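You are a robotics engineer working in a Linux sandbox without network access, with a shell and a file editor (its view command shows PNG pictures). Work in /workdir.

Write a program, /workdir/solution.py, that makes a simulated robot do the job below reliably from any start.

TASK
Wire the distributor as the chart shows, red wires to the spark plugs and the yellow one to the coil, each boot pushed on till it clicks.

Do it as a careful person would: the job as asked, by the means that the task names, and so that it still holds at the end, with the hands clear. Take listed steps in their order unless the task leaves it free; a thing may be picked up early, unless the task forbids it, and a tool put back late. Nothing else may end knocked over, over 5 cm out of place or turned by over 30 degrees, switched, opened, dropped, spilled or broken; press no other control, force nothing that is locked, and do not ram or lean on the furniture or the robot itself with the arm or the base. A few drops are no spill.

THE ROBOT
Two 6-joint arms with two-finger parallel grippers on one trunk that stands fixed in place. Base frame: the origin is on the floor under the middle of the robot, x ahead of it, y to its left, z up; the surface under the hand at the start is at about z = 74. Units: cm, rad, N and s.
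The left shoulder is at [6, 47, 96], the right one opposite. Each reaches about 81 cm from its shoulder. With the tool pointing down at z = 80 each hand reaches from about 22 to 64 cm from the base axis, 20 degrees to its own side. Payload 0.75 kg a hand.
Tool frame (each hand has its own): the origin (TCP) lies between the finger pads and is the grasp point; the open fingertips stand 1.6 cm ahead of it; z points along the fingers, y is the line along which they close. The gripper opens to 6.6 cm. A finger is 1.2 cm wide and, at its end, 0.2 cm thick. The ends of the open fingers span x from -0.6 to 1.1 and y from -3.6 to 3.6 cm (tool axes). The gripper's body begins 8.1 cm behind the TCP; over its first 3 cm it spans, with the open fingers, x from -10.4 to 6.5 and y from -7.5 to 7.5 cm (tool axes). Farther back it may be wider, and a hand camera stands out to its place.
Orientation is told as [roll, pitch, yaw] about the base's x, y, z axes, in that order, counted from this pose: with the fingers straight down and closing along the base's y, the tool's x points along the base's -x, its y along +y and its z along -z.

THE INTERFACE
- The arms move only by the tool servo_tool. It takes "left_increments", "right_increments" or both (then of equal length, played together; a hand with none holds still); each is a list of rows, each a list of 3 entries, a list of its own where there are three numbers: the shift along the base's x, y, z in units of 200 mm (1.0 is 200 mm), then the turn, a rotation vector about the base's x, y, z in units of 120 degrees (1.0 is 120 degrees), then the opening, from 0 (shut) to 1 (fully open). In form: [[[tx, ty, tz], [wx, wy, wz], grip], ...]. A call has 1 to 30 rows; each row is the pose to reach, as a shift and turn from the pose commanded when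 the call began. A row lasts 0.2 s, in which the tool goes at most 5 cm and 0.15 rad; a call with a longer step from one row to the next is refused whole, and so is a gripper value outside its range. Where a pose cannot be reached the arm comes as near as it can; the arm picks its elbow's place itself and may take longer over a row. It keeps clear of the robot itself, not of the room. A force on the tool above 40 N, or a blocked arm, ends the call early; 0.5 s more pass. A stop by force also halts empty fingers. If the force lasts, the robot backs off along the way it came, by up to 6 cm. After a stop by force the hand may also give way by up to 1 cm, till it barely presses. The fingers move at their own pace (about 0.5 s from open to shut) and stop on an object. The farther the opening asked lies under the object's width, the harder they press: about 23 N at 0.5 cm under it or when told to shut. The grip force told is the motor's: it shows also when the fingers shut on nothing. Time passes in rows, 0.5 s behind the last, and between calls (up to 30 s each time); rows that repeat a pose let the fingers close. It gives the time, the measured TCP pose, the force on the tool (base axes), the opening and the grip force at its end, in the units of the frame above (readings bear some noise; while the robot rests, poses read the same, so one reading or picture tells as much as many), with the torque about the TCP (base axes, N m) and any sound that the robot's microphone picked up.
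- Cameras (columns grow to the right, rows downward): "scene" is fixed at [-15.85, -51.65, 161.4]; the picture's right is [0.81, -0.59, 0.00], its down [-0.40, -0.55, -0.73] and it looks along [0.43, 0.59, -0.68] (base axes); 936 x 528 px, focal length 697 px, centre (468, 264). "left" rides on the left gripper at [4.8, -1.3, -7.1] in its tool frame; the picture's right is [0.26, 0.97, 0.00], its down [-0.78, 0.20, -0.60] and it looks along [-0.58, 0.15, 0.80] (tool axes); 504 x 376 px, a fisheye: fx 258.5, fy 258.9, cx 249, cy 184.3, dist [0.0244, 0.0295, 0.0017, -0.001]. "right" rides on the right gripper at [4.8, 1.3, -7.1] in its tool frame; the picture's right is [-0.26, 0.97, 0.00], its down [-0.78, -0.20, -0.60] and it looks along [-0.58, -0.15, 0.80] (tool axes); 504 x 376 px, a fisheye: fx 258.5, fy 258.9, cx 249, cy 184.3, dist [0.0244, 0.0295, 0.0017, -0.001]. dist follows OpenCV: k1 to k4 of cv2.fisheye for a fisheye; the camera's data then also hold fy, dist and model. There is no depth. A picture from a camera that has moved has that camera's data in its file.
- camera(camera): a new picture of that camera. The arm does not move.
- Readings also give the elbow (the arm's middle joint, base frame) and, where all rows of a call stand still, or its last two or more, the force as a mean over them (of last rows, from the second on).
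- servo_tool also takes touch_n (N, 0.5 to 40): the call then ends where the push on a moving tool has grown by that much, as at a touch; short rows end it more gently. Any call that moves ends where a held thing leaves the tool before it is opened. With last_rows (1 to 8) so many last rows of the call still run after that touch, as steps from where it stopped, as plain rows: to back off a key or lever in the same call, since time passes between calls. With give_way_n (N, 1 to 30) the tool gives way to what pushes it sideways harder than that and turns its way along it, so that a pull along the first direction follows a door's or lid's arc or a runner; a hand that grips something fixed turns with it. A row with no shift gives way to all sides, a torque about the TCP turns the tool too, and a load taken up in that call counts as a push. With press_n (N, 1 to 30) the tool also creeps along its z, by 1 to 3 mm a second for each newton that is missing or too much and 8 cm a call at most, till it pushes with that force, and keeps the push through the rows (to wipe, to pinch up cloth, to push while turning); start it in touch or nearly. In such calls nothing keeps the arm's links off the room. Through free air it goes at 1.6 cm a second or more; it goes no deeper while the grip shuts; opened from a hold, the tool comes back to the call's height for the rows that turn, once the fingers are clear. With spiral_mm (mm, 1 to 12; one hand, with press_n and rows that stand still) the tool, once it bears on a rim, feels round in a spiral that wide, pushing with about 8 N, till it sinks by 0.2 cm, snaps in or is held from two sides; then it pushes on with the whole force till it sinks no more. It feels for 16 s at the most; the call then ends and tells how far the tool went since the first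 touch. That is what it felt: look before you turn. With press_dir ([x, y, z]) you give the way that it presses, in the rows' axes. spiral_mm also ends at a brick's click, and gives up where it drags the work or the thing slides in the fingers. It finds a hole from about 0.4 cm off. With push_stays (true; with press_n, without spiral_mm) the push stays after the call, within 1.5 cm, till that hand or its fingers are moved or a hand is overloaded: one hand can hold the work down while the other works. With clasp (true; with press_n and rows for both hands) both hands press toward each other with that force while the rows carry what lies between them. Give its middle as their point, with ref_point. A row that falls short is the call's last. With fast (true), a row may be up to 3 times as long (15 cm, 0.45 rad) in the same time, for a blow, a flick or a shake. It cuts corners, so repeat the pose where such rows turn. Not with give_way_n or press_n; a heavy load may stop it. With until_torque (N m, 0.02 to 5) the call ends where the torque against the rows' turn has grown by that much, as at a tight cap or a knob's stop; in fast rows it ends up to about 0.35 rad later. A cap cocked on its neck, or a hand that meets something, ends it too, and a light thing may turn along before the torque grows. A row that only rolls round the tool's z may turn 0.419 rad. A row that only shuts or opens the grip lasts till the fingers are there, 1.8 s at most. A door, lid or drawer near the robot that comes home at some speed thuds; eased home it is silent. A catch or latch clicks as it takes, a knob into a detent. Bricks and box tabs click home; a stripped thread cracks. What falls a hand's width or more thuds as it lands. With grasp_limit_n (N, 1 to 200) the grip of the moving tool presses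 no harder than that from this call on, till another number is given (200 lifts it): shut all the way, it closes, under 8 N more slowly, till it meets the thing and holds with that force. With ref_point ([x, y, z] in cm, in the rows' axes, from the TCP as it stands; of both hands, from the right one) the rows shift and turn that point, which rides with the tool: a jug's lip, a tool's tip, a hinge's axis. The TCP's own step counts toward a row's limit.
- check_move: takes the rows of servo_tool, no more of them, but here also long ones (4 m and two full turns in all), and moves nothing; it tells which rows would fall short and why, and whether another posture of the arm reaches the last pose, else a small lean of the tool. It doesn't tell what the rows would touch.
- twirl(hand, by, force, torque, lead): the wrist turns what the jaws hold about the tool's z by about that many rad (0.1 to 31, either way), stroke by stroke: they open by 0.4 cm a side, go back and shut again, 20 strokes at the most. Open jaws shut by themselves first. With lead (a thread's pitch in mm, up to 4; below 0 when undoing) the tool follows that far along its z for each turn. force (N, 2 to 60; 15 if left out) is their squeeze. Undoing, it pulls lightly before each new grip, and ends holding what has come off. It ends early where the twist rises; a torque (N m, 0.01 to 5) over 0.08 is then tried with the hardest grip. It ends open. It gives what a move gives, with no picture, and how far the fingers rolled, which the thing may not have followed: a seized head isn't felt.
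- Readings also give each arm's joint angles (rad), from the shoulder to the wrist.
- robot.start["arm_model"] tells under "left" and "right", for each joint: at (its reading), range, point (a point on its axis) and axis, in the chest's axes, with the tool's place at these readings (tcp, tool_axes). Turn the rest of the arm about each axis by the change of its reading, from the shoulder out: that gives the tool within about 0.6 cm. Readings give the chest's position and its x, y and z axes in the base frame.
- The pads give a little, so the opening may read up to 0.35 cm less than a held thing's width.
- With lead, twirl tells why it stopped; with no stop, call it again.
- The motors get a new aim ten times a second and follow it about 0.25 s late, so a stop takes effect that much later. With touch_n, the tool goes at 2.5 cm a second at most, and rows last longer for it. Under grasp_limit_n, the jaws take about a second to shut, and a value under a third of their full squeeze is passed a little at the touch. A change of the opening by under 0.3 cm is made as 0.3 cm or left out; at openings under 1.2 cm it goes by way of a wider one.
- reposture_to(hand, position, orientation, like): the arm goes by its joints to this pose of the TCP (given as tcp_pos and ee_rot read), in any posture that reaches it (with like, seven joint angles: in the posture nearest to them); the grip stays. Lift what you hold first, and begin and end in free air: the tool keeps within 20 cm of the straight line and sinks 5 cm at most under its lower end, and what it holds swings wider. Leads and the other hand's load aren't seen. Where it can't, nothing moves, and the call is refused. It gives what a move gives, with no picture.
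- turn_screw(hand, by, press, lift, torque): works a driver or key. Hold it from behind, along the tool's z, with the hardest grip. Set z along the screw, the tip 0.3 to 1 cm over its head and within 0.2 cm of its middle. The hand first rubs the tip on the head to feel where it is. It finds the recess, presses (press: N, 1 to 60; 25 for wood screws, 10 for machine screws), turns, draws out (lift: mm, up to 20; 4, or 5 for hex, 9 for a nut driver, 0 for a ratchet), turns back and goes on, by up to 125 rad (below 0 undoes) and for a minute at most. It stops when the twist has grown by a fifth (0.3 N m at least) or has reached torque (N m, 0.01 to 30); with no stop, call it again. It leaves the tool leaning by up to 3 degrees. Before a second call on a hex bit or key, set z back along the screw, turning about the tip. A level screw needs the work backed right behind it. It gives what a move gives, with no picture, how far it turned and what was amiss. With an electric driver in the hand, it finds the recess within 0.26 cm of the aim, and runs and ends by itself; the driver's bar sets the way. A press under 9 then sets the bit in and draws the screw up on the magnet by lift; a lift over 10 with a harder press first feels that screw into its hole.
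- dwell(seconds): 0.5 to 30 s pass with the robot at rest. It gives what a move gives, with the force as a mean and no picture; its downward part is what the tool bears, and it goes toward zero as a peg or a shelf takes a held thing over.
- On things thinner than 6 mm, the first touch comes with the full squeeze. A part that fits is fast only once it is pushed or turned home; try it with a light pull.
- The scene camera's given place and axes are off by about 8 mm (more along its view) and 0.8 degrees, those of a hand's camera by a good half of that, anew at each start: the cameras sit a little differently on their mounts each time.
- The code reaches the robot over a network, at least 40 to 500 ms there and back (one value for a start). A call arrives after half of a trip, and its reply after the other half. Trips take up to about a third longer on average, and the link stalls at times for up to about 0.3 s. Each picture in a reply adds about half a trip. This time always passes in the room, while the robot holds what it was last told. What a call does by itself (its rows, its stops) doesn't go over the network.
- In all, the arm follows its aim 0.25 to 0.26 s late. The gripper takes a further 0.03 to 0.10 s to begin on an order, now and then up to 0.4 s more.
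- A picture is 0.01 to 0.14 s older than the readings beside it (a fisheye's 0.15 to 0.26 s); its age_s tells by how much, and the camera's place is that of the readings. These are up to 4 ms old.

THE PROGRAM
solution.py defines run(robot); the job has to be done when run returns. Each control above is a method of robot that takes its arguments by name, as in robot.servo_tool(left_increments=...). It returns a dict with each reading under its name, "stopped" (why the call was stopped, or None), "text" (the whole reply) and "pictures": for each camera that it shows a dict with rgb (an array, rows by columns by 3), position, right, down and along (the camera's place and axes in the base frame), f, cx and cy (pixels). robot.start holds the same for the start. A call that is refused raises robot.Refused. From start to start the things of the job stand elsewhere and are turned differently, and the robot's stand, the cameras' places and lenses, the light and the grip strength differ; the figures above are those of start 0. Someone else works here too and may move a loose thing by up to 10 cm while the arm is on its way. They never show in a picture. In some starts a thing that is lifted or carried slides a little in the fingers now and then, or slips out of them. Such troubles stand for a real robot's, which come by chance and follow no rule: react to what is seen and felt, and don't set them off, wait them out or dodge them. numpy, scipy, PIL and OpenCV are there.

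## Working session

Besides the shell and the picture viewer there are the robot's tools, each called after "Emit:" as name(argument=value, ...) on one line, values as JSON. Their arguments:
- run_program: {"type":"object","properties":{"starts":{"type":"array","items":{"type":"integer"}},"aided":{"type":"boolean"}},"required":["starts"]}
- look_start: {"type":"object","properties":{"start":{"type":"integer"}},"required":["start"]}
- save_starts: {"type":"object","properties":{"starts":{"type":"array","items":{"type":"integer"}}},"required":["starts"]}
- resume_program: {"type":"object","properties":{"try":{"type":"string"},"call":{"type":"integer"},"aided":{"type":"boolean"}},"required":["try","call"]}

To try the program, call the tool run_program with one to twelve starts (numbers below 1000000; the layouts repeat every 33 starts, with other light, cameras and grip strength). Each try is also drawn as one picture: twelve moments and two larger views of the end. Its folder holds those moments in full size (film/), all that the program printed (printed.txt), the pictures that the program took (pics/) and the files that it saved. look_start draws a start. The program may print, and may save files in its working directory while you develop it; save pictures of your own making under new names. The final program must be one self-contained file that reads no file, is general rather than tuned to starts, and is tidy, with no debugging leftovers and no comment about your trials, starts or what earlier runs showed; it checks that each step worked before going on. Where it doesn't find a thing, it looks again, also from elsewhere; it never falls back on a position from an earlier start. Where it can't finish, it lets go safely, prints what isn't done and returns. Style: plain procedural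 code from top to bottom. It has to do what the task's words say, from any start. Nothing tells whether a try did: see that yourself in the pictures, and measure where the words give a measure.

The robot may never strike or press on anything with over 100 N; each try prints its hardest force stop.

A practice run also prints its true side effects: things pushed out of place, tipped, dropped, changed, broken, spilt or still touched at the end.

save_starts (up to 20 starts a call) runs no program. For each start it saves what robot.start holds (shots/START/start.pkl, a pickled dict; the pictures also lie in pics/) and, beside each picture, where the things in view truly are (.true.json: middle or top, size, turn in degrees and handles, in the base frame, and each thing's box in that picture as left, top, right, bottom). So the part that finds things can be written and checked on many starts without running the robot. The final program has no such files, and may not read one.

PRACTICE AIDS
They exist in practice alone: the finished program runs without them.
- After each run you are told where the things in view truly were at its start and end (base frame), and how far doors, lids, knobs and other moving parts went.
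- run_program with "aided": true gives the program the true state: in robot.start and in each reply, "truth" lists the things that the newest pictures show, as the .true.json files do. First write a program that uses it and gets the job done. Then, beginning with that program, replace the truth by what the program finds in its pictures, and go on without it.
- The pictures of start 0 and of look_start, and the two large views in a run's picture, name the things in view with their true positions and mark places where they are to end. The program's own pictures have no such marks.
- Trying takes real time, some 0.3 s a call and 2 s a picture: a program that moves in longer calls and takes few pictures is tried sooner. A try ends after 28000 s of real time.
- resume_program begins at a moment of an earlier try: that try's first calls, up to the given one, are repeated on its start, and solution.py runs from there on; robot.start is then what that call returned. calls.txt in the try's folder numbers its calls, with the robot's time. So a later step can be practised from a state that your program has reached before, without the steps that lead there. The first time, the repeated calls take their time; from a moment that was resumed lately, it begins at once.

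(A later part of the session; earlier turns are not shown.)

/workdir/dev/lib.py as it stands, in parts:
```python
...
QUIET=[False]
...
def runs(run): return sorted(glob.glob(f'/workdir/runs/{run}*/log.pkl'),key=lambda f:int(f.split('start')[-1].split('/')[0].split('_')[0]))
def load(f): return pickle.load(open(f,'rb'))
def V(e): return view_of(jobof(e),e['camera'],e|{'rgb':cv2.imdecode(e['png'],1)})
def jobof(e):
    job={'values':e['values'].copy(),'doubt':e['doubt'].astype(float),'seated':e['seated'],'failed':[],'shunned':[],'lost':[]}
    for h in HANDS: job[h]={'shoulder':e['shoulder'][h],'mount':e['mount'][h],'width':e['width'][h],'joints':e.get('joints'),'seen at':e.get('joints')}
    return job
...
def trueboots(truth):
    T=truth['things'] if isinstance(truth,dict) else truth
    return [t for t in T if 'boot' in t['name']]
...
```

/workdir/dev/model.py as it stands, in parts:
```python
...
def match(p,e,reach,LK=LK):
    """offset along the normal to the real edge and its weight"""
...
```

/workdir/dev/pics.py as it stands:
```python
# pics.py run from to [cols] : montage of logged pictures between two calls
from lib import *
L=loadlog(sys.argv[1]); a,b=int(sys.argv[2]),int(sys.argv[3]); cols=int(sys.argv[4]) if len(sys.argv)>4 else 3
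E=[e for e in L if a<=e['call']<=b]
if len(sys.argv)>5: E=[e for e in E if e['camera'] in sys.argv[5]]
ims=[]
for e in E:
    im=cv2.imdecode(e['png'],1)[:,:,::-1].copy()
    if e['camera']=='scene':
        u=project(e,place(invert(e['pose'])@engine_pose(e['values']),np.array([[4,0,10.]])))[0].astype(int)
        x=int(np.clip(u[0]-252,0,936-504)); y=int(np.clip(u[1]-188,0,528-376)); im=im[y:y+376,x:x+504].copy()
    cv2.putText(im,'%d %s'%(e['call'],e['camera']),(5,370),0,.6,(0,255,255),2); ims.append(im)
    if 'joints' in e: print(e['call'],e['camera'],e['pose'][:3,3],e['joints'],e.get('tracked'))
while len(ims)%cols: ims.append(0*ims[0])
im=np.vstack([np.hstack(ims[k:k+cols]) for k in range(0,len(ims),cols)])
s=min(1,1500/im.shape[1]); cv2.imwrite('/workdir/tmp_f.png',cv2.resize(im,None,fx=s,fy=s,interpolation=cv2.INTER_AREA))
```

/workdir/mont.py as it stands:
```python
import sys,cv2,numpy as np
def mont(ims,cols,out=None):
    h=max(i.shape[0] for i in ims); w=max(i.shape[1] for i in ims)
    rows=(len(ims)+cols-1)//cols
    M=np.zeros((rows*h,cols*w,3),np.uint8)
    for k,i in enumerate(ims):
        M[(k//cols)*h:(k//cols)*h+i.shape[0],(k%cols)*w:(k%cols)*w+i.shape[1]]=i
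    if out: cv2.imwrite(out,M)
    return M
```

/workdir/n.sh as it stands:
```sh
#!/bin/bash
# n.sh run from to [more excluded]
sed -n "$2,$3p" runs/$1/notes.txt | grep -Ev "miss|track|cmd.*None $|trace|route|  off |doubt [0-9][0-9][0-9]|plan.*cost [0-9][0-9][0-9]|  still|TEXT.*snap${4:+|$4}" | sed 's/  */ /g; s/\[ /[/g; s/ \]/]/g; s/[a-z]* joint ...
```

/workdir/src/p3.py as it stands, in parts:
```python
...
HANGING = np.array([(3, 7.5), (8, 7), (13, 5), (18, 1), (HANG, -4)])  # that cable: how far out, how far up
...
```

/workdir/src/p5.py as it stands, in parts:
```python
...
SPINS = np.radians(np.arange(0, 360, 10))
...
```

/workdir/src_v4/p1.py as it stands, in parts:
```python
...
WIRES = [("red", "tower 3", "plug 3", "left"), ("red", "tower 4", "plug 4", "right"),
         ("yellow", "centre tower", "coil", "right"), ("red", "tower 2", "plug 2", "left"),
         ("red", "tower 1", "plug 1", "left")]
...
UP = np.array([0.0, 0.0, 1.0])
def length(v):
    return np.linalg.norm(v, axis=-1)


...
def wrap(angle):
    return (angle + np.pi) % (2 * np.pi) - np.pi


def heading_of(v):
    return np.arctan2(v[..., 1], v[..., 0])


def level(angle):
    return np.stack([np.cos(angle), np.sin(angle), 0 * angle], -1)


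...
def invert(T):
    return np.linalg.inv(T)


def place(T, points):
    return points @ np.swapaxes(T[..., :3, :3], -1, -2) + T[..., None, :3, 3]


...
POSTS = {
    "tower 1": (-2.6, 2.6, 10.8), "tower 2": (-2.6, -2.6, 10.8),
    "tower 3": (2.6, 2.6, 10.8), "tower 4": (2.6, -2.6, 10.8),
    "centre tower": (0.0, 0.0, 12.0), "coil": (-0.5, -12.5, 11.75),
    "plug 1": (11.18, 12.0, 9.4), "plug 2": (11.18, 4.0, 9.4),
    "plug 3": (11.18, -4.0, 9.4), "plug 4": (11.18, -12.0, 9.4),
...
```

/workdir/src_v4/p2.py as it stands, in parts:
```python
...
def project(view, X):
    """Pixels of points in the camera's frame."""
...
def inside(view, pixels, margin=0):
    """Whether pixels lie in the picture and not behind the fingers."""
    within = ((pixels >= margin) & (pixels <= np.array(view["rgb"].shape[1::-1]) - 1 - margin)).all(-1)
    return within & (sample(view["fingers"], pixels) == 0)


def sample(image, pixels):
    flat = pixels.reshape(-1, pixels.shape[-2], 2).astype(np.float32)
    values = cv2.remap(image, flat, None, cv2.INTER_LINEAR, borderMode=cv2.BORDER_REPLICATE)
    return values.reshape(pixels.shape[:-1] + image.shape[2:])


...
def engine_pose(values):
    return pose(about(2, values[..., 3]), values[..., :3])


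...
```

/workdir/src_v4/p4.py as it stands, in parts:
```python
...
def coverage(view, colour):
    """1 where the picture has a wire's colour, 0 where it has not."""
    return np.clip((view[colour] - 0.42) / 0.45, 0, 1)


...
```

```bash
cd /workdir; ./n.sh 023_start10 710 1100 "push|over|held" | head -70
```

```text
=== step ['tower 1', 'plug 1'] call 283
 option [55.8 45.06 73.32 0.93 -0.08 -0.36] doubt 21.4 fit 0.67  TRUE [55.2, 44.3, 74.9] y-103 t90
 option [24.84 51.2 73.72 0.92 -0.24 -0.32] doubt 4.1 fit 0.98  TRUE [26.2, 50.9, 74.9] y-103 t90
 plan left [24.84 51.2 73.72 0.92 -0.24 -0.32] cost 10.4 slant 63 depth 1.0 roll 70 gap 0.22
 plan left [24.84 51.2 73.72 0.92 -0.24 -0.32] cost 28.8 slant 55 depth 1.0 skew -14 roll 70 gap 0.19
 option [54.36 44.78 74.93 -0.97 0.22 0.13] doubt 3.4 fit 0.97  TRUE [55.2, 44.3, 74.9] y-103 t90
 plan left [54.36 44.78 74.93 -0.97 0.22 0.13] cost 88.3 slant 63 depth 1.0 roll 270 gap -0.63
 plan left [54.36 44.78 74.93 -0.97 0.22 0.13] cost 10.5 slant 47 depth 1.0 skew -27 roll 290 gap 0.34
 again [54.26 44.81 75.04 -0.95 0.24 0.11] surprise 0.3 fit 0.95 lying 1.0 TRUE [55.2, 44.3, 74.9] y-103 t90
 plan left [54.26 44.81 75.04 -0.95 0.24 0.11] cost 10.0 slant 47 depth 1.0 skew -27 roll 290 gap 0.41
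 again [54.32 44.77 75.04 -0.95 0.24 0.14] surprise 0.3 fit 0.91 lying 2.4 TRUE [55.2, 44.3, 74.9] y-103 t90
 seat plug 1 spin 180 cost 1.2 [-0.29 0.5 1.49 -0.67 1.2 1.88] cable 0.0
 upright 0.0 16.0 16.0 0.55 cost -5.8 snag 0.0
 stuck [0.03 0.06 0.32] bias [0.02 0.04 0.]
 seat plug 1 spin 180 cost 0.3 [-0.29 0.5 1.49 -0.67 1.21 1.88] cable 0.0
 stuck [-0.02 -0.1 0.36] bias [0.01 -0.03 0.]
 seat plug 1 spin 180 cost 0.4 [-0.32 0.51 1.47 -0.6 1.21 1.81] cable 0.0
 cmd left 1 t 654.2 F [5.2, 2.1, 30.2] w 1.6 None snap
=== result plug 1 True 
=== step ['tower 1'] call 361
 option [45.83 31.18 98.01 0.4 0.47 0.79] doubt 31.6 fit 0.63  TRUE [47.6, 21.7, 85.6] y2 t10
 option [45.97 31.63 98.2 0.41 0.46 0.79] doubt 25.5 fit 0.69  TRUE [47.6, 21.7, 85.6] y2 t10
 option [50.32 18.22 88.24 0.45 -0.89 0.05] doubt 29.2 fit 0.68  TRUE [47.6, 21.7, 85.6] y2 t10
=== check 0 {'plug 3': 1.0, 'tower 3': 0.71, 'plug 4': 1.0, 'tower 4': 0.71, 'coil': 1.0, 'centre tower': 0.92, 'plug 2': 1.0, 'tower 2': 1.0, 'plug 1': 1.0}
=== step rehang ['plug 1'] call 389
 plan left cost 7.3
 TEXT 403  heard: pop
 seat plug 1 spin 150 cost 5.3 [-0.23 0.41 1.78 -1.01 0.94 1.96] cable 4.4
 upright 0.0 16.0 16.0 0.55 cost -5.8 snag 0.0
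 cmd left 1 t 774.8 F [4.3, -2.0, 15.8] w 1.6 None snap
=== result plug 1 True 
=== step ['tower 1'] call 424
 option [42.87 13. 95.53 0.23 -0.96 -0.14] doubt 40.4 fit 0.55  TRUE [39.1, 12.6, 86.9] y97 t1
 option [47.66 16.3 86.24 -0.58 0.55 0.61] doubt 9.0 fit 0.78  TRUE [47.7, 14.0, 85.5] y-11 t0
=== check 0 {'plug 3': 1.0, 'tower 3': 0.71, 'plug 4': 1.0, 'tower 4': 0.71, 'coil': 1.0, 'centre tower': 0.83, 'plug 2': 1.0, 'tower 2': 1.0, 'plug 1': 1.0}
=== step rehang ['plug 1'] call 449
 plan left cost 6.7
```

```bash
cd /workdir/dev; python t30.py 023 | cut -c5-
```

```text
_start3  plug 3       left  skew   0 roll  70 yaw0  -96 spin  120 hang  125 diff    5 r 24 z -7
_start3  tower 4      right skew -27 roll 290 yaw0 -114 spin  -60 hang  -46 diff   14 r 24 z -6
_start3  coil         right skew   0 roll  70 yaw0  -69 spin   90 hang   80 diff  -10 r 24 z -7
_start3  tower 2      left  skew   0 roll  70 yaw0  -94 spin   80 hang   77 diff   -3 r 24 z -7
_start3  tower 1      left  skew   0 roll  70 yaw0  -91 spin   80 hang   78 diff   -2 r 24 z -7
_start4  tower 3      left  skew  14 roll 290 yaw0  -84 spin -130 hang -118 diff   12 r 24 z -7
_start4  tower 4      right skew -27 roll 290 yaw0 -117 spin  -50 hang  -74 diff  -24 r 24 z -7
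_start4  coil         right skew   0 roll  70 yaw0  -93 spin  100 hang  119 diff   19 r 24 z -7
_start4  tower 2      left  skew   0 roll  70 yaw0  -96 spin   90 hang  142 diff   52 r 24 z -7
_start4  centre tower left  skew   0 roll 310 yaw0 -100 spin -110 hang -160 diff  -50 r 7 z -11
_start4  tower 1      left  skew   0 roll  70 yaw0  -81 spin   80 hang   90 diff   10 r 24 z -6
_start6  plug 3       left  skew  14 roll 290 yaw0  -78 spin -150 hang -168 diff  -18 r 24 z -6
_start6  tower 4      right skew -14 roll 290 yaw0 -104 spin  -50 hang  -47 diff    3 r 24 z -6
_start6  coil         right skew   0 roll  70 yaw0  -99 spin  100 hang  114 diff   14 r 24 z -7
_start6  tower 2      left  skew   0 roll  70 yaw0  -93 spin   90 hang   94 diff    4 r 24 z -6
_start6  tower 1      left  skew   0 roll  70 yaw0  -76 spin   80 hang   65 diff  -15 r 24 z -7
_start7  plug 3       left  skew   0 roll  70 yaw0  -84 spin  120 hang  115 diff   -5 r 24 z -7
_start7  tower 4      right skew -14 roll 290 yaw0 -102 spin  -50 hang  -45 diff    5 r 24 z -6
_start7  coil         right skew   0 roll  70 yaw0  -84 spin   90 hang  101 diff   11 r 24 z -7
_start7  tower 2      left  skew   0 roll  70 yaw0  -89 spin   80 hang   87 diff    7 r 24 z -7
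_start7  tower 1      left  skew   0 roll  70 yaw0  -88 spin   80 hang   85 diff    5 r 24 z -7
_start8  plug 3       left  skew -14 roll 290 yaw0 -125 spin -160 hang -127 diff   33 r 24 z -7
_start8  tower 4      right skew -14 roll 290 yaw0  -98 spin  -50 hang  -61 diff  -11 r 24 z -7
_start8  coil         right skew   0 roll  70 yaw0  -74 spin  110 hang  114 diff    4 r 24 z -7
_start8  tower 2      left  skew   0 roll  70 yaw0  -86 spin   90 hang   98 diff    8 r 24 z -6
_start8  tower 1      left  skew   0 roll  70 yaw0  -87 spin   90 hang   99 diff    9 r 24 z -6
start10  tower 3      left  skew   0 roll  70 yaw0  -94 spin -100 hang  -87 diff   13 r 24 z -6
start10  tower 4      right skew -14 roll 290 yaw0 -118 spin  -50 hang  -46 diff    4 r 24 z -6
start10  coil         right skew   0 roll  70 yaw0  -90 spin  100 hang   95 diff   -5 r 24 z -7
start10  tower 2      left  skew   0 roll  70 yaw0  -94 spin   90 hang   93 diff    3 r 24 z -7
start10  plug 1       left  skew -27 roll 290 yaw0 -127 spin -180 hang  -92 diff   88 r 24 z 6
start11  tower 3      left  skew   0 roll  70 yaw0  -94 spin -100 hang  -88 diff   12 r 24 z -7
start11  tower 4      right skew -27 roll 290 yaw0 -119 spin  -50 hang  -67 diff  -17 r 24 z -7
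start11  coil         right skew   0 roll  70 yaw0  -74 spin  100 hang  104 diff    4 r 24 z -7
start11  tower 2      left  skew   0 roll  70 yaw0  -96 spin   90 hang   95 diff    5 r 24 z -6
start11  tower 1      left  skew   0 roll  70 yaw0  -86 spin   80 hang   85 diff    5 r 24 z -7
start12  plug 3       left  skew  14 roll 290 yaw0  -79 spin -160 hang -166 diff   -6 r 24 z -7
start12  tower 4      right skew -14 roll 290 yaw0 -107 spin  -50 hang  -44 diff    6 r 25 z -6
start12  centre tower right skew -14 roll 290 yaw0   72 spin  -80 hang  -71 diff    9 r 24 z -7
start12  tower 2      left  skew   0 roll  70 yaw0  -91 spin   90 hang   92 diff    2 r 24 z -7
start12  tower 1      left  skew   0 roll  70 yaw0  -83 spin   80 hang   82 diff    2 r 24 z -7
start13  tower 3      left  skew   0 roll 290 yaw0  -88 spin -100 hang  -97 diff    3 r 24 z -6
start13  tower 4      right skew -27 roll 290 yaw0 -109 spin  -60 hang  -45 diff   15 r 24 z -6
start13  centre tower right skew   0 roll 290 yaw0  -66 spin  -90 hang  -98 diff   -8 r 24 z -7
start13  tower 2      left  skew  14 roll  70 yaw0  -84 spin   90 hang   96 diff    6 r 24 z -7
start13  tower 1      left  skew   0 roll  70 yaw0 -103 spin   80 hang   91 diff   11 r 24 z -6
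start14  plug 3       left  skew   0 roll  70 yaw0  -82 spin  120 hang  127 diff    7 r 24 z -7
start14  plug 4       right skew  14 roll  70 yaw0  -76 spin  160 hang  165 diff    5 r 24 z -7
start14  coil         right skew   0 roll  70 yaw0  -72 spin  100 hang   91 diff   -9 r 24 z -7
start14  tower 2      left  skew   0 roll  70 yaw0  -99 spin   90 hang   95 diff    5 r 24 z -7
start14  tower 1      left  skew   0 roll  70 yaw0  -91 spin   80 hang   90 diff   10 r 24 z -6
start16  plug 3       left  skew   0 roll 290 yaw0  -86 spin -160 hang -135 diff   25 r 24 z -6
start16  tower 4      right skew   0 roll 290 yaw0  -88 spin  -60 hang  -67 diff   -7 r 24 z -7
start16  centre tower right skew   0 roll 290 yaw0  -83 spin  -80 hang  -82 diff   -2 r 24 z -7
start16  tower 2      left  skew   0 roll  70 yaw0  -85 spin   90 hang   99 diff    9 r 24 z -7
start16  tower 1      left  skew   0 roll  70 yaw0  -85 spin   90 hang   94 diff    4 r 24 z -7
start18  plug 3       left  skew   0 roll  70 yaw0  -90 spin  110 hang  117 diff    7 r 24 z -7
start18  tower 4      left  skew -27 roll 290 yaw0 -125 spin  -50 hang  -52 diff   -2 r 24 z -7
start18  coil         right skew   0 roll  70 yaw0  -95 spin   90 hang   85 diff   -5 r 24 z -7
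start18  plug 2       left  skew -27 roll 290 yaw0 -114 spin -180 hang    3 diff -177 r 17 z 2
```

```bash
cd /workdir/dev; python pics.py 023_start10 283 620 4 scene >/dev/null; cd ..; grep -n "=== step\|seat \|upright" runs/023_start10/notes.txt | tail -22 | cut -c1-120
```

```text
710:=== step ['tower 1', 'plug 1'] call 283
745:  seat plug 1 spin 180 cost 1.2 [-0.29  0.5   1.49 -0.67  1.2   1.88] cable 0.0
746:  upright 0.0 16.0 16.0 0.55 cost -5.8 snag 0.0
801:  seat plug 1 spin 180 cost 0.3 [-0.29  0.5   1.49 -0.67  1.21  1.88] cable 0.0
850:  seat plug 1 spin 180 cost 0.4 [-0.32  0.51  1.47 -0.6   1.21  1.81] cable 0.0
900:=== step ['tower 1'] call 361
961:=== step rehang ['plug 1'] call 389
992:  seat plug 1 spin 150 cost 5.3 [-0.23  0.41  1.78 -1.01  0.94  1.96] cable 4.4
993:  upright 0.0 16.0 16.0 0.55 cost -5.8 snag 0.0
1039:=== step ['tower 1'] call 424
1096:=== step rehang ['plug 1'] call 449
1127:  seat plug 1 spin 180 cost 3.9 [-0.13  0.62  2.04 -1.93  1.3   2.76] cable 3.5
1128:  upright 6.0 16.0 22.0 0.55 cost -5.6 snag 0.0
1174:=== step ['tower 1'] call 484
1236:=== step rehang ['plug 1'] call 512
1267:  seat plug 1 spin 150 cost 4.8 [-0.26  0.4   1.74 -0.9   0.94  1.83] cable 4.4
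1268:  upright 0.0 16.0 16.0 0.55 cost -5.8 snag 0.0
1314:=== step ['tower 1'] call 547
1344:=== step ['tower 1'] call 558
1400:=== step rehang ['plug 1'] call 583
1431:  seat plug 1 spin 180 cost 4.4 [-0.25  0.34  2.05 -1.57  0.7   2.24] cable 2.7
1432:  upright 0.0 16.0 16.0 0.55 cost -5.8 snag 0.0
```

View /workdir/tmp_f.png

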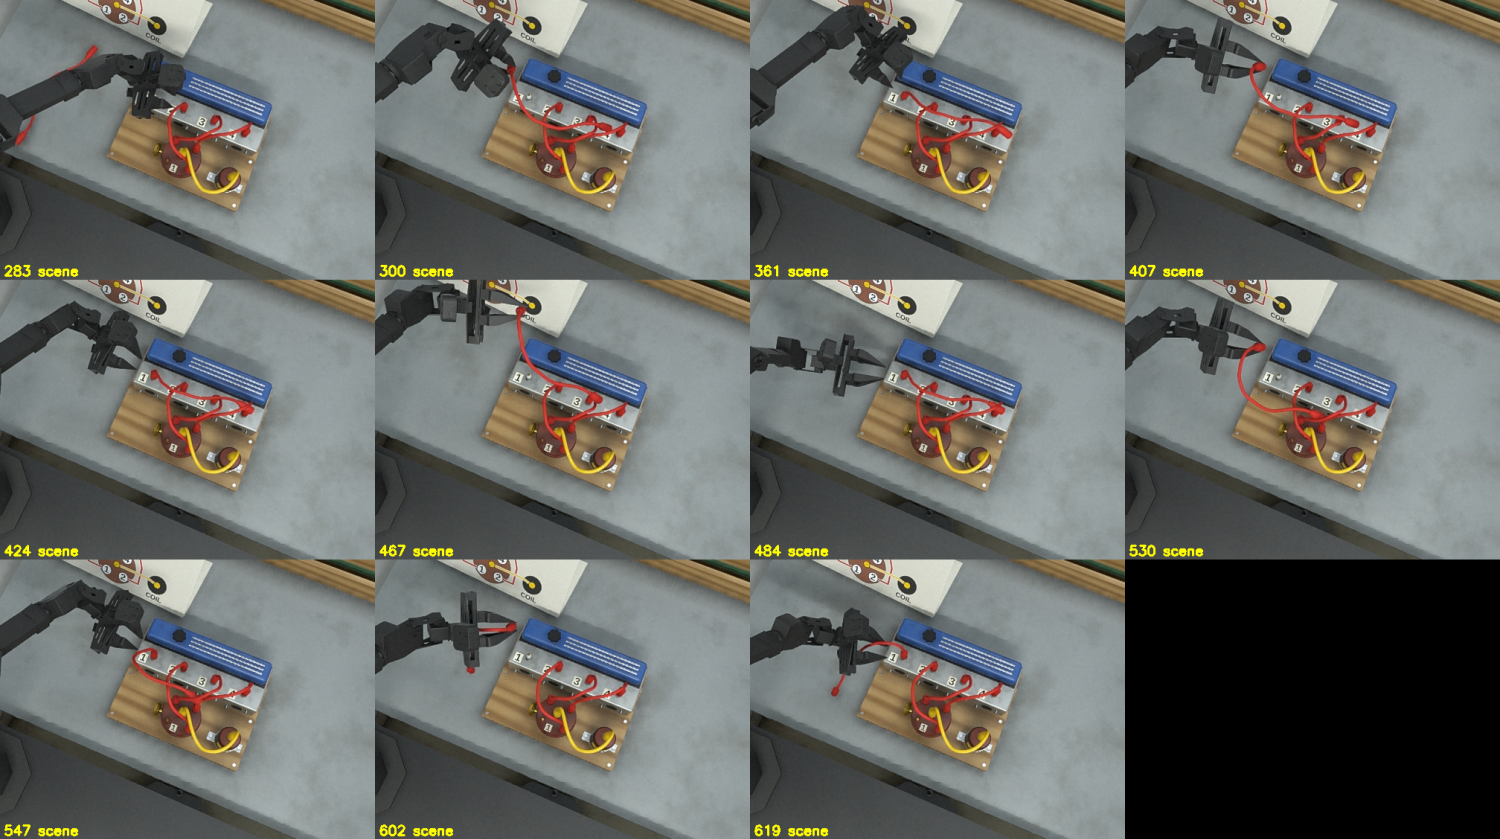

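```bash
cd /workdir/dev; cat > t34.py <<'EOF'
from lib import *
import re
QUIET[0]=True
def cable_shows(job,view,post,colour):
    far = np.arange(7.0, 22)
    points = POSTS[post] + far[:, None] * level(SPINS)[:, None] + np.interp(far, *HANGING.T)[:, None] * UP
    pixels = project(view, place(invert(view["pose"]) @ engine_pose(job["values"]), points))
    cover = cv2.dilate(coverage(view, colour), np.ones((K, K)))
    return (inside(view, pixels) * (sample(cover, pixels) - 0.6)).sum(-1)
K=int(sys.argv[1]); errs=[]
for run in sys.argv[2:]:
  for f in runs(run):
    d=os.path.dirname(f); N=open(d+'/notes.txt').read().split('=== step')[1:]; L=load(f)
    for k,T in enumerate(N[:-1]):
        h=T.splitlines()[0]
        if ',' in h or 'rehang' in h: continue
        post=re.search(r"'(.*)'",h)[1]; w=[w for w in WIRES if post in w[1:3]][0]; other=w[1] if post==w[2] else w[2]
        c0=int(h.split()[-1]); c1=int(N[k+1].splitlines()[0].split()[-1])
        E=[e for e in L if c0<e['call']<=c1 and e['camera']!='scene']
        n=T.split('  off')[0].split('=== check')[0].count('  route'); E=E[:min(max(n,1),4)]
        if not E or other not in E[0]['seated']: continue
        p=(engine_pose(E[0]['values'])@[*POSTS[other],1])[:3]; hang=None
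        for e in [e for e in L if c0<=e['call']<=c1]:
            B=[t for t in trueboots(e['truth']) if 'booster' not in t['name'] and t['centre'][2]>76.5 and abs(t['tilt'])>12 and length(np.array(t['centre'])-p)<30]
            if B: hang=np.array(B[0]['centre'])-p; break
        if hang is None: continue
        tot=0; out=[]
        for e in E:
            v=V(e); tot=tot+cable_shows(jobof(e),v,other,w[0]); out.append((np.degrees(wrap(SPINS[tot.argmax()]-heading_of(hang))),tot.max()))
        errs.append(out[0])
        if len(E)>1 and (hang[2]>-2 or any(abs(o[0])>12 or o[1]<3 for o in out)): print(d[-11:],c0,other,'plan %4.0f true %4.0f z%3.0f'%(np.degrees(wrap(E[0]['seated'][other])),np.degrees(heading_of(hang)),hang[2]),' '.join('%4.0f/%.1f'%o for o in out))
e=np.array(errs); print(len(e),'first view: score>3',(e[:,1]>3).sum(),'of which off by >15',((e[:,1]>3)&(abs(e[:,0])>15)).sum())
EOF
python t34.py 21 023 020
```

```text
/023_start3 188 coil plan   90 true   81 z -5 -161/4.5   -1/6.7
/023_start4 195 coil plan  100 true  119 z -5  151/5.4    1/6.0
/023_start4 253 tower 2 plan   90 true  142 z -5  158/6.0 -172/10.4  178/13.0 -172/13.3
/023_start4 396 tower 2 plan  110 true   49 z  3  -89/6.0  -89/12.0  -89/16.8  -89/18.8
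/023_start4 551 coil plan  119 true  118 z -9  172/6.0  -18/3.8  -28/3.3  -48/7.6
/023_start4 702 centre tower plan -110 true -160 z -9 -110/5.9 -100/3.7 -100/5.3  -10/0.9
/023_start4 764 centre tower plan  -90 true -160 z -9  -90/6.0  -90/6.0  -90/5.5  -90/1.9
/023_start4 826 centre tower plan -120 true -160 z -9 -120/6.0  -80/2.8  -80/2.8
/023_start4 834 centre tower plan -112 true -160 z -9 -110/5.9 -100/1.8 -100/1.8
023_start10 361 plug 1 plan -180 true  -91 z  8   61/6.0   71/11.2   31/10.8    1/14.2
023_start10 424 plug 1 plan  150 true  -91 z  9   31/6.0   61/8.8   11/9.5   11/15.5
023_start10 484 plug 1 plan -180 true  -92 z  9   82/6.0   82/12.0   42/11.1    2/14.2
023_start10 547 plug 1 plan  150 true -121 z 11   91/6.0   91/8.8   41/9.4   41/14.4
023_start10 558 plug 1 plan -118 true -121 z 11  141/6.0   -9/7.4   -9/8.3   -9/9.2
023_start14 131 plug 4 plan  160 true  167 z -5   -7/5.9  -97/6.8
023_start18 131 tower 4 plan  -50 true  -51 z -5  151/6.0  151/12.0
023_start18 276 plug 2 plan -180 true   39 z 14  -39/6.0  -39/12.0  -39/12.9  -29/13.0
023_start18 301 plug 2 plan  -78 true    3 z  4   97/6.0  157/3.9   -3/7.2 -133/12.6
023_start18 365 plug 2 plan -100 true -168 z -4 -122/6.0  -92/6.0   -2/10.0   -2/10.0
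023_start18 387 plug 2 plan  -79 true -168 z -4  -92/6.0  -42/6.4   38/6.8   38/12.8
023_start18 448 plug 2 plan -100 true -111 z 13 -179/6.0 -179/12.0
023_start18 453 plug 2 plan -113 true -111 z 13  151/6.0 -149/12.0  -19/6.4  -19/8.8
/020_start1 145 tower 4 plan  -50 true  -76 z -4  176/5.6  176/11.6
/020_start2 68 tower 3 plan  -90 true  -82 z -5    2/6.0  -48/2.8
/020_start2 135 tower 4 plan  -60 true  -76 z -5  176/6.0  176/12.0
/020_start2 140 tower 4 plan  -76 true  -76 z -5  166/6.0   -4/9.3
/020_start2 202 coil plan  100 true  114 z -5  156/5.5   -4/5.7
/020_start3 126 tower 4 plan  -50 true  -23 z -4  103/6.0    3/10.5    3/16.5    3/20.9
/020_start3 161 tower 4 plan  -23 true  -21 z -4  141/5.8    1/6.0    1/12.0    1/16.1
/020_start3 185 tower 4 plan  -23 true  -21 z -4  141/2.4 -119/4.8    1/10.8    1/14.5
/020_start3 208 tower 4 plan  -21 true  -22 z -4   12/2.0 -148/6.0    2/9.6    2/13.0
/020_start3 231 tower 4 plan  -21 true  -22 z -4   12/2.0 -148/6.0    2/9.6    2/13.1
/020_start3 285 coil plan   90 true    3 z -5   77/6.0   77/4.8
/020_start5 145 tower 4 plan  -50 true  -78 z -4  158/6.0  158/12.0
/020_start7 242 tower 2 plan   90 true  -48 z  6  -42/6.0   18/12.0   18/15.6   18/16.2
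/020_start7 258 tower 2 plan  -75 true   -7 z  1  107/6.0  117/9.2   27/6.7
/020_start7 267 tower 2 plan  122 true -100 z  5   40/6.0   60/12.0   60/15.8   60/18.4
/020_start7 289 tower 2 plan -103 true  -72 z  5   72/6.0  132/12.0  132/12.0
/020_start7 300 tower 2 plan  -80 true  -72 z  5  142/6.0  142/6.0
/020_start7 308 tower 2 plan  -14 true  -72 z  5 -148/6.0  -48/11.0
/020_start7 339 tower 2 plan  -62 true  -72 z  5  122/6.0 -158/7.3  132/10.9  132/10.9
/020_start7 376 tower 2 plan  -72 true  -47 z  7   77/6.0   77/6.0    7/8.1
/020_start7 387 plug 3 plan  106 true  -93 z 10   13/6.0    3/11.9
/020_start7 393 plug 3 plan -140 true -108 z 10  108/6.0 -152/6.4 -152/6.4
/020_start7 401 plug 3 plan  -99 true -104 z  8  174/6.0  174/6.0  174/8.0  -86/4.1
/020_start7 415 plug 3 plan  -72 true -104 z  8 -156/6.0 -116/0.8 -116/0.8  154/3.1
/020_start7 427 plug 3 plan -102 true -102 z  8  172/6.0  172/6.0  172/7.6  -88/3.2
/020_start7 459 plug 3 plan  142 true -102 z  8 -138/6.0 -138/8.3 -138/7.2
/020_start7 510 plug 4 plan  110 true   89 z  3  161/6.0 -159/10.0   41/11.3   41/11.3
/020_start7 529 plug 4 plan  110 true   89 z  3  161/6.0 -159/10.0   41/10.1   41/10.2
/020_start7 549 plug 4 plan  110 true   89 z  3  161/6.0 -159/10.0 -159/10.0   31/9.8
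/020_start7 569 plug 4 plan  110 true   89 z  3  161/6.0 -159/10.0 -159/10.0   41/9.9
/020_start7 589 tower 2 plan  -45 true   -9 z  1   79/5.5   79/4.9   79/10.9   79/10.9
/020_start7 612 tower 2 plan  -57 true   -9 z  1   79/6.0   99/6.4   79/12.0   79/12.0
/020_start7 655 tower 2 plan  -44 true   -9 z  1   69/6.0   69/5.8   69/11.8   69/11.8
/020_start9 224 coil plan  100 true  105 z -5  165/5.7    5/6.3
020_start11 309 tower 1 plan   70 true  -52 z 12  -58/6.0   -8/12.0
020_start11 316 tower 1 plan   -2 true  -52 z 12 -158/6.0  -88/12.0  -88/9.6   12/14.9
020_start11 329 tower 1 plan -101 true  -33 z  7   33/6.0  103/12.0  -17/14.1   13/15.9
020_start11 353 tower 1 plan -101 true  -37 z -1  107/6.0  107/12.0  -13/14.5   17/15.7
020_start11 374 tower 1 plan -101 true  -37 z -1   37/6.0    7/7.2
020_start13 342 tower 2 plan  -80 true   88 z -5  -18/6.0 -168/9.3 -168/15.3 -168/15.3
020_start17 131 plug 4 plan  160 true  170 z -4    0/6.0 -120/10.0 -120/10.0
020_start17 189 coil plan  100 true  125 z -4  145/5.9  145/5.9
020_start18 132 tower 4 plan  -50 true  -20 z -4  110/6.0    0/8.8    0/11.8    0/11.8
020_start18 158 tower 4 plan  -21 true  -20 z -4    0/2.8 -140/6.0    0/7.2
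020_start18 168 tower 4 plan  -67 true  -20 z -4  100/6.0    0/7.2    0/12.8    0/17.6
020_start18 182 tower 4 plan  -75 true  -20 z -4  110/6.0    0/7.6    0/12.3    0/14.7
020_start18 320 plug 2 plan -140 true -117 z 13  117/6.0  147/12.0
020_start18 334 plug 2 plan -118 true -116 z 13  136/6.0 -144/11.9  -14/7.1  -14/8.3
020_start18 439 plug 3 plan  130 true -142 z  5   62/6.0  102/9.0   52/9.9
020_start18 453 plug 3 plan  143 true -143 z  5    3/6.0   23/6.0   23/12.0   23/10.0
020_start18 463 plug 3 plan -116 true -142 z  6 -178/6.0 -118/12.0 -118/13.4  -78/13.8
020_start18 473 plug 3 plan  162 true -143 z  6  143/6.0  143/12.0  -47/8.0   33/11.8
020_start18 486 plug 3 plan  142 true -142 z  6   62/6.0  -68/5.9   22/8.1  -68/10.3
020_start18 501 plug 3 plan  142 true -142 z  6   72/6.0  102/5.8   22/7.8  -68/9.6
020_start18 518 plug 3 plan  118 true -142 z  6   42/6.0   92/10.5   72/8.1   42/8.2
020_start18 539 plug 3 plan  118 true -142 z  6   42/6.0   92/10.5   72/8.0   42/8.4
020_start23 129 tower 4 plan  -50 true  -65 z -5  145/4.2  145/10.2
159 first view: score>3 152 of which off by >15 83
```

```bash
cd /workdir; for x in "023_start6 221 275" "023_start10 217 275" "020_start1 336 385" "020_start5 323 370" "020_start9 404 450"; do set -- $x; echo "## $1"; sed -n "$2,$3p" runs/$1/notes.txt | awk '/=== step/{n++} n<2' | grep -v "track\|route\|option\|miss\|still" | sed 's/  */ /g' | tail -12 | cut -c1-175; done
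```

```text
## 023_start6
 cmd right 25 t 259.6 F [-9.9, -5.0, 4.0] w 6.59 None 
 again [ 38.69 -14.61 75.09 0.98 0.14 0.09] surprise 3.1 fit 0.96 lying 0.7 TRUE [38.2, -14.2, 74.9] y-80 t90
 plan right [ 38.69 -14.61 75.09 0.98 0.14 0.09] cost 17.3 slant 47 depth 1.0 skew -27 aside 0.0 roll 290 gap 0.45
 off [ 0. 0. 0. -0.14 -0.01 5.9 ]
 cmd right 2 t 261.4 F [-16.1, -9.4, 4.4] w 3.4 None 
 cmd right 9 t 264.0 F [13.0, 5.5, 4.3] w 3.37 None 
 again [ 38.66 -14.64 75.02 0.99 0.15 0.06] surprise 0.2 fit 0.94 lying 0.5 TRUE [38.2, -14.2, 74.9] y-80 t90
 off [ 0.01 -0.01 -0. 0.17 0.17 -0.08]
 cmd right 2 t 265.7 F [6.2, 2.4, 4.7] w 1.62 None 
 held mouth [ 2.55 -0.37 1.82] axis [-0.77 0.13 -0.63] fit 0.88 w 1.62 world [ 37.78 -14.9 75.63 0.98 -0.19 -0.05] TRUE [37.3, -14.5, 75.5] y-98 t95
 cmd right 2 t 267.4 F [0.2, -3.3, 6.9] w 2.87 None 
 cmd right 9 t 269.9 F [-19.9, -10.6, 3.7] w 2.93 None 
## 023_start10
 cmd right 25 t 240.9 F [-7.7, -5.7, 4.3] w 6.54 None 
 again [ 60.1 -14.28 74.77 -0.99 0.13 0.06] surprise 0.3 fit 0.95 lying 0.4 TRUE [60.3, -15.0, 74.9] y-98 t90
 plan right [ 60.1 -14.28 74.77 -0.99 0.13 0.06] cost 13.1 slant 55 depth 1.0 skew 27 aside 0.0 roll 70 gap 0.27
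 off [-0. -0.01 0.01 0.14 0.1 6.04]
 cmd right 2 t 242.5 F [-11.2, -9.7, 2.4] w 3.34 None 
 cmd right 9 t 244.9 F [-15.9, -10.8, 5.7] w 3.34 None 
 again [ 60.07 -14.29 74.94 -0.99 0.13 0.06] surprise 0.2 fit 0.94 lying 0.4 TRUE [60.3, -15.0, 74.9] y-98 t90
 off [ 0. -0. -0. 0.16 0.01 -0.06]
 cmd right 2 t 246.4 F [-14.5, -9.8, 4.8] w 1.56 None 
 held mouth [2.58 0.34 1.48] axis [-0.86 -0.09 -0.5 ] fit 0.94 w 1.56 world [ 60.61 -14.24 75.6 -0.97 -0.23 -0.06] TRUE [60.8, -14.9, 75.6] y-78 t95
 cmd right 2 t 248.6 F [-6.8, -5.6, 1.0] w 2.89 None 
 cmd right 9 t 251.0 F [15.3, 8.1, -7.7] w 2.89 None 
## 020_start1
 cmd right 25 t 249.4 F [-13.1, -5.4, 2.6] w 6.56 None 
 again [ 33.08 -24.95 74.91 0.92 0.21 -0.08] surprise 3.6 fit 0.96 lying 0.7 TRUE [33.2, -25.4, 74.9] y-79 t90
 plan right [ 33.08 -24.95 74.91 0.92 0.21 -0.08] cost 16.8 slant 47 depth 1.0 skew -27 aside 0.0 roll 290 gap 0.11
 off [-0. -0. 0.01 0.04 0.14 5.96]
 cmd right 2 t 251.2 F [-13.1, -5.4, 2.2] w 3.36 None 
 cmd right 9 t 253.7 F [3.7, 0.8, 3.7] w 3.36 None 
 again [ 33.06 -24.96 74.99 0.96 0.2 -0.02] surprise 1.1 fit 0.88 lying 0.1 TRUE [33.2, -25.4, 74.9] y-79 t90
 off [-0.01 -0.01 -0. 0.12 0.02 -0.13]
 cmd right 2 t 255.5 F [6.6, 1.0, 6.0] w 1.61 None 
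 held mouth [ 2.22 -0.15 1.76] axis [-0.69 0.13 -0.71] fit 0.93 w 1.61 world [ 32.49 -24.93 75.72 0.99 -0.13 0.04] TRUE [32.6, -25.3, 75.6] y-97 t93
 cmd right 2 t 257.6 F [0.3, -1.6, 1.8] w 2.87 None 
 cmd right 9 t 260.2 F [-2.3, -0.3, -7.9] w 2.92 None 
## 020_start5
 cmd right 27 t 281.2 F [-1.8, -2.8, 4.3] w 6.59 None 
 again [ 21.74 -11.66 74.94 1. 0.01 0.11] surprise 3.9 fit 0.97 lying 0.8 TRUE [21.7, -11.9, 74.9] y-89 t90
 plan right [ 21.74 -11.66 74.94 1. 0.01 0.11] cost 16.7 slant 47 depth 1.0 skew -27 aside 0.0 roll 290 gap 0.12
 off [ 0. -0. 0.01 0. -0.24 6.19]
 cmd right 2 t 283.9 F [-3.5, -4.2, 3.3] w 3.4 None 
 cmd right 9 t 286.7 F [0.8, 1.1, 3.9] w 3.4 None 
 again [ 21.69 -11.69 74.83 1. 0.03 0.09] surprise 0.2 fit 0.93 lying 1.0 TRUE [21.7, -11.9, 74.9] y-89 t90
 off [-0. -0. -0. 0.01 0.11 -0.09]
 cmd right 2 t 289.2 F [-0.1, -1.0, 4.2] w 1.6 None 
 held mouth [ 2.34 -0.34 1.79] axis [-0.76 0.08 -0.65] fit 0.92 w 1.60 world [ 20.84 -11.98 75.47 0.94 -0.35 -0.03] TRUE [20.8, -12.2, 75.5] y-110 t94
 cmd right 2 t 292.1 F [-0.8, -0.8, 1.6] w 2.88 None 
 cmd right 9 t 295.0 F [-1.6, 0.2, -6.9] w 2.9 None 
## 020_start9
 cmd right 26 t 302.3 F [-1.1, -1.2, 4.9] w 6.61 None 
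 again [ 59.63 -18.7 75.08 -0.99 0.06 0.11] surprise 0.2 fit 0.95 lying 1.0 TRUE [60.1, -19.1, 74.9] y-95 t90
 plan right [ 59.63 -18.7 75.08 -0.99 0.06 0.11] cost 14.7 slant 55 depth 1.0 skew 27 aside 0.0 roll 70 gap 0.11
 off [ 0. -0. 0. 0.22 0.02 5.66]
 cmd right 2 t 304.3 F [-2.5, -1.6, 2.9] w 3.39 None 
 cmd right 9 t 306.9 F [-12.6, -6.8, 5.8] w 3.39 None 
 again [ 59.65 -18.68 75.15 -0.99 0.07 0.09] surprise 0.2 fit 0.88 lying 1.4 TRUE [60.1, -19.1, 74.9] y-95 t90
 off [-0. -0. 0.01 0.14 -0.05 -0.07]
 cmd right 2 t 308.9 F [-9.4, -7.8, 4.1] w 1.71 None 
 held mouth [2.51 0.11 1.88] axis [-0.82 -0.03 -0.57] fit 0.89 w 1.71 world [ 60.49 -18.6 75.51 -0.94 -0.35 0.02] TRUE [60.9, -19.0, 75.3] y-70 t91
 cmd right 2 t 311.0 F [-7.9, -4.5, 5.1] w 2.91 None 
 cmd right 9 t 313.5 F [12.3, 7.2, -7.3] w 2.91 None 
```

```bash
cd /workdir; cat > dev/t35.py <<'EOF'
import glob,re,sys,numpy as np,collections
R=collections.defaultdict(list)
for run in sys.argv[1:]:
  for d in sorted(glob.glob('/workdir/runs/%s_start*'%run)):
    for T in open(d+'/notes.txt').read().split('=== step')[1:]:
        if '  held' not in T or 'rehang' in T[:10]: continue
        pre,post=T.split('  held',1)
        m=re.findall(r'plan (\w+) \[(.*?)\] cost \S+ slant (\d+) depth (\S+) skew (\S+) aside (\S+) roll (\d+)',pre)[-1]
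        h=re.match(r' mouth \[(.*?)\] axis \[(.*?)\] fit (\S+) w (\S+)',post)
        if not h: continue
        mo,ax=np.array(h[1].split(),float),np.array(h[2].split(),float); al=(0.2-mo[0])/ax[0]
        lies=',' in T.splitlines()[0]
        R[(lies,abs(int(m[4])),abs(float(m[5])))].append((al,(mo+al*ax)[2]-float(m[3]),np.degrees(np.arctan2(-ax[0],-ax[2]))-int(m[2])))
for k in sorted(R):
    a=np.array(R[k]); print(k,len(a),'along',np.round(np.percentile(a[:,0],[0,10,50,90,100]),1),'depth',np.round(np.percentile(a[:,1],[0,50,100]),1),'slant',np.round(np.percentile(a[:,2],[0,50,100])))
EOF
python dev/t35.py 019 020 023
```

```text
(False, 0, 0.0) 133 along [1.  1.2 1.4 1.7 2. ] depth [-0.5 -0.   0.4] slant [-13.   1.   9.]
(True, 0, 0.0) 98 along [1.  1.3 1.4 1.7 2. ] depth [-0.4 -0.1  0.5] slant [-10.  -1.   5.]
(True, 14, 0.0) 26 along [1.1 1.3 1.6 1.8 2.4] depth [-0.4 -0.1  0.4] slant [-5. -1.  1.]
(True, 27, 0.0) 26 along [1.1 1.6 2.2 2.8 3.1] depth [-1.3 -0.5  0.7] slant [-13.  -1.   5.]
```

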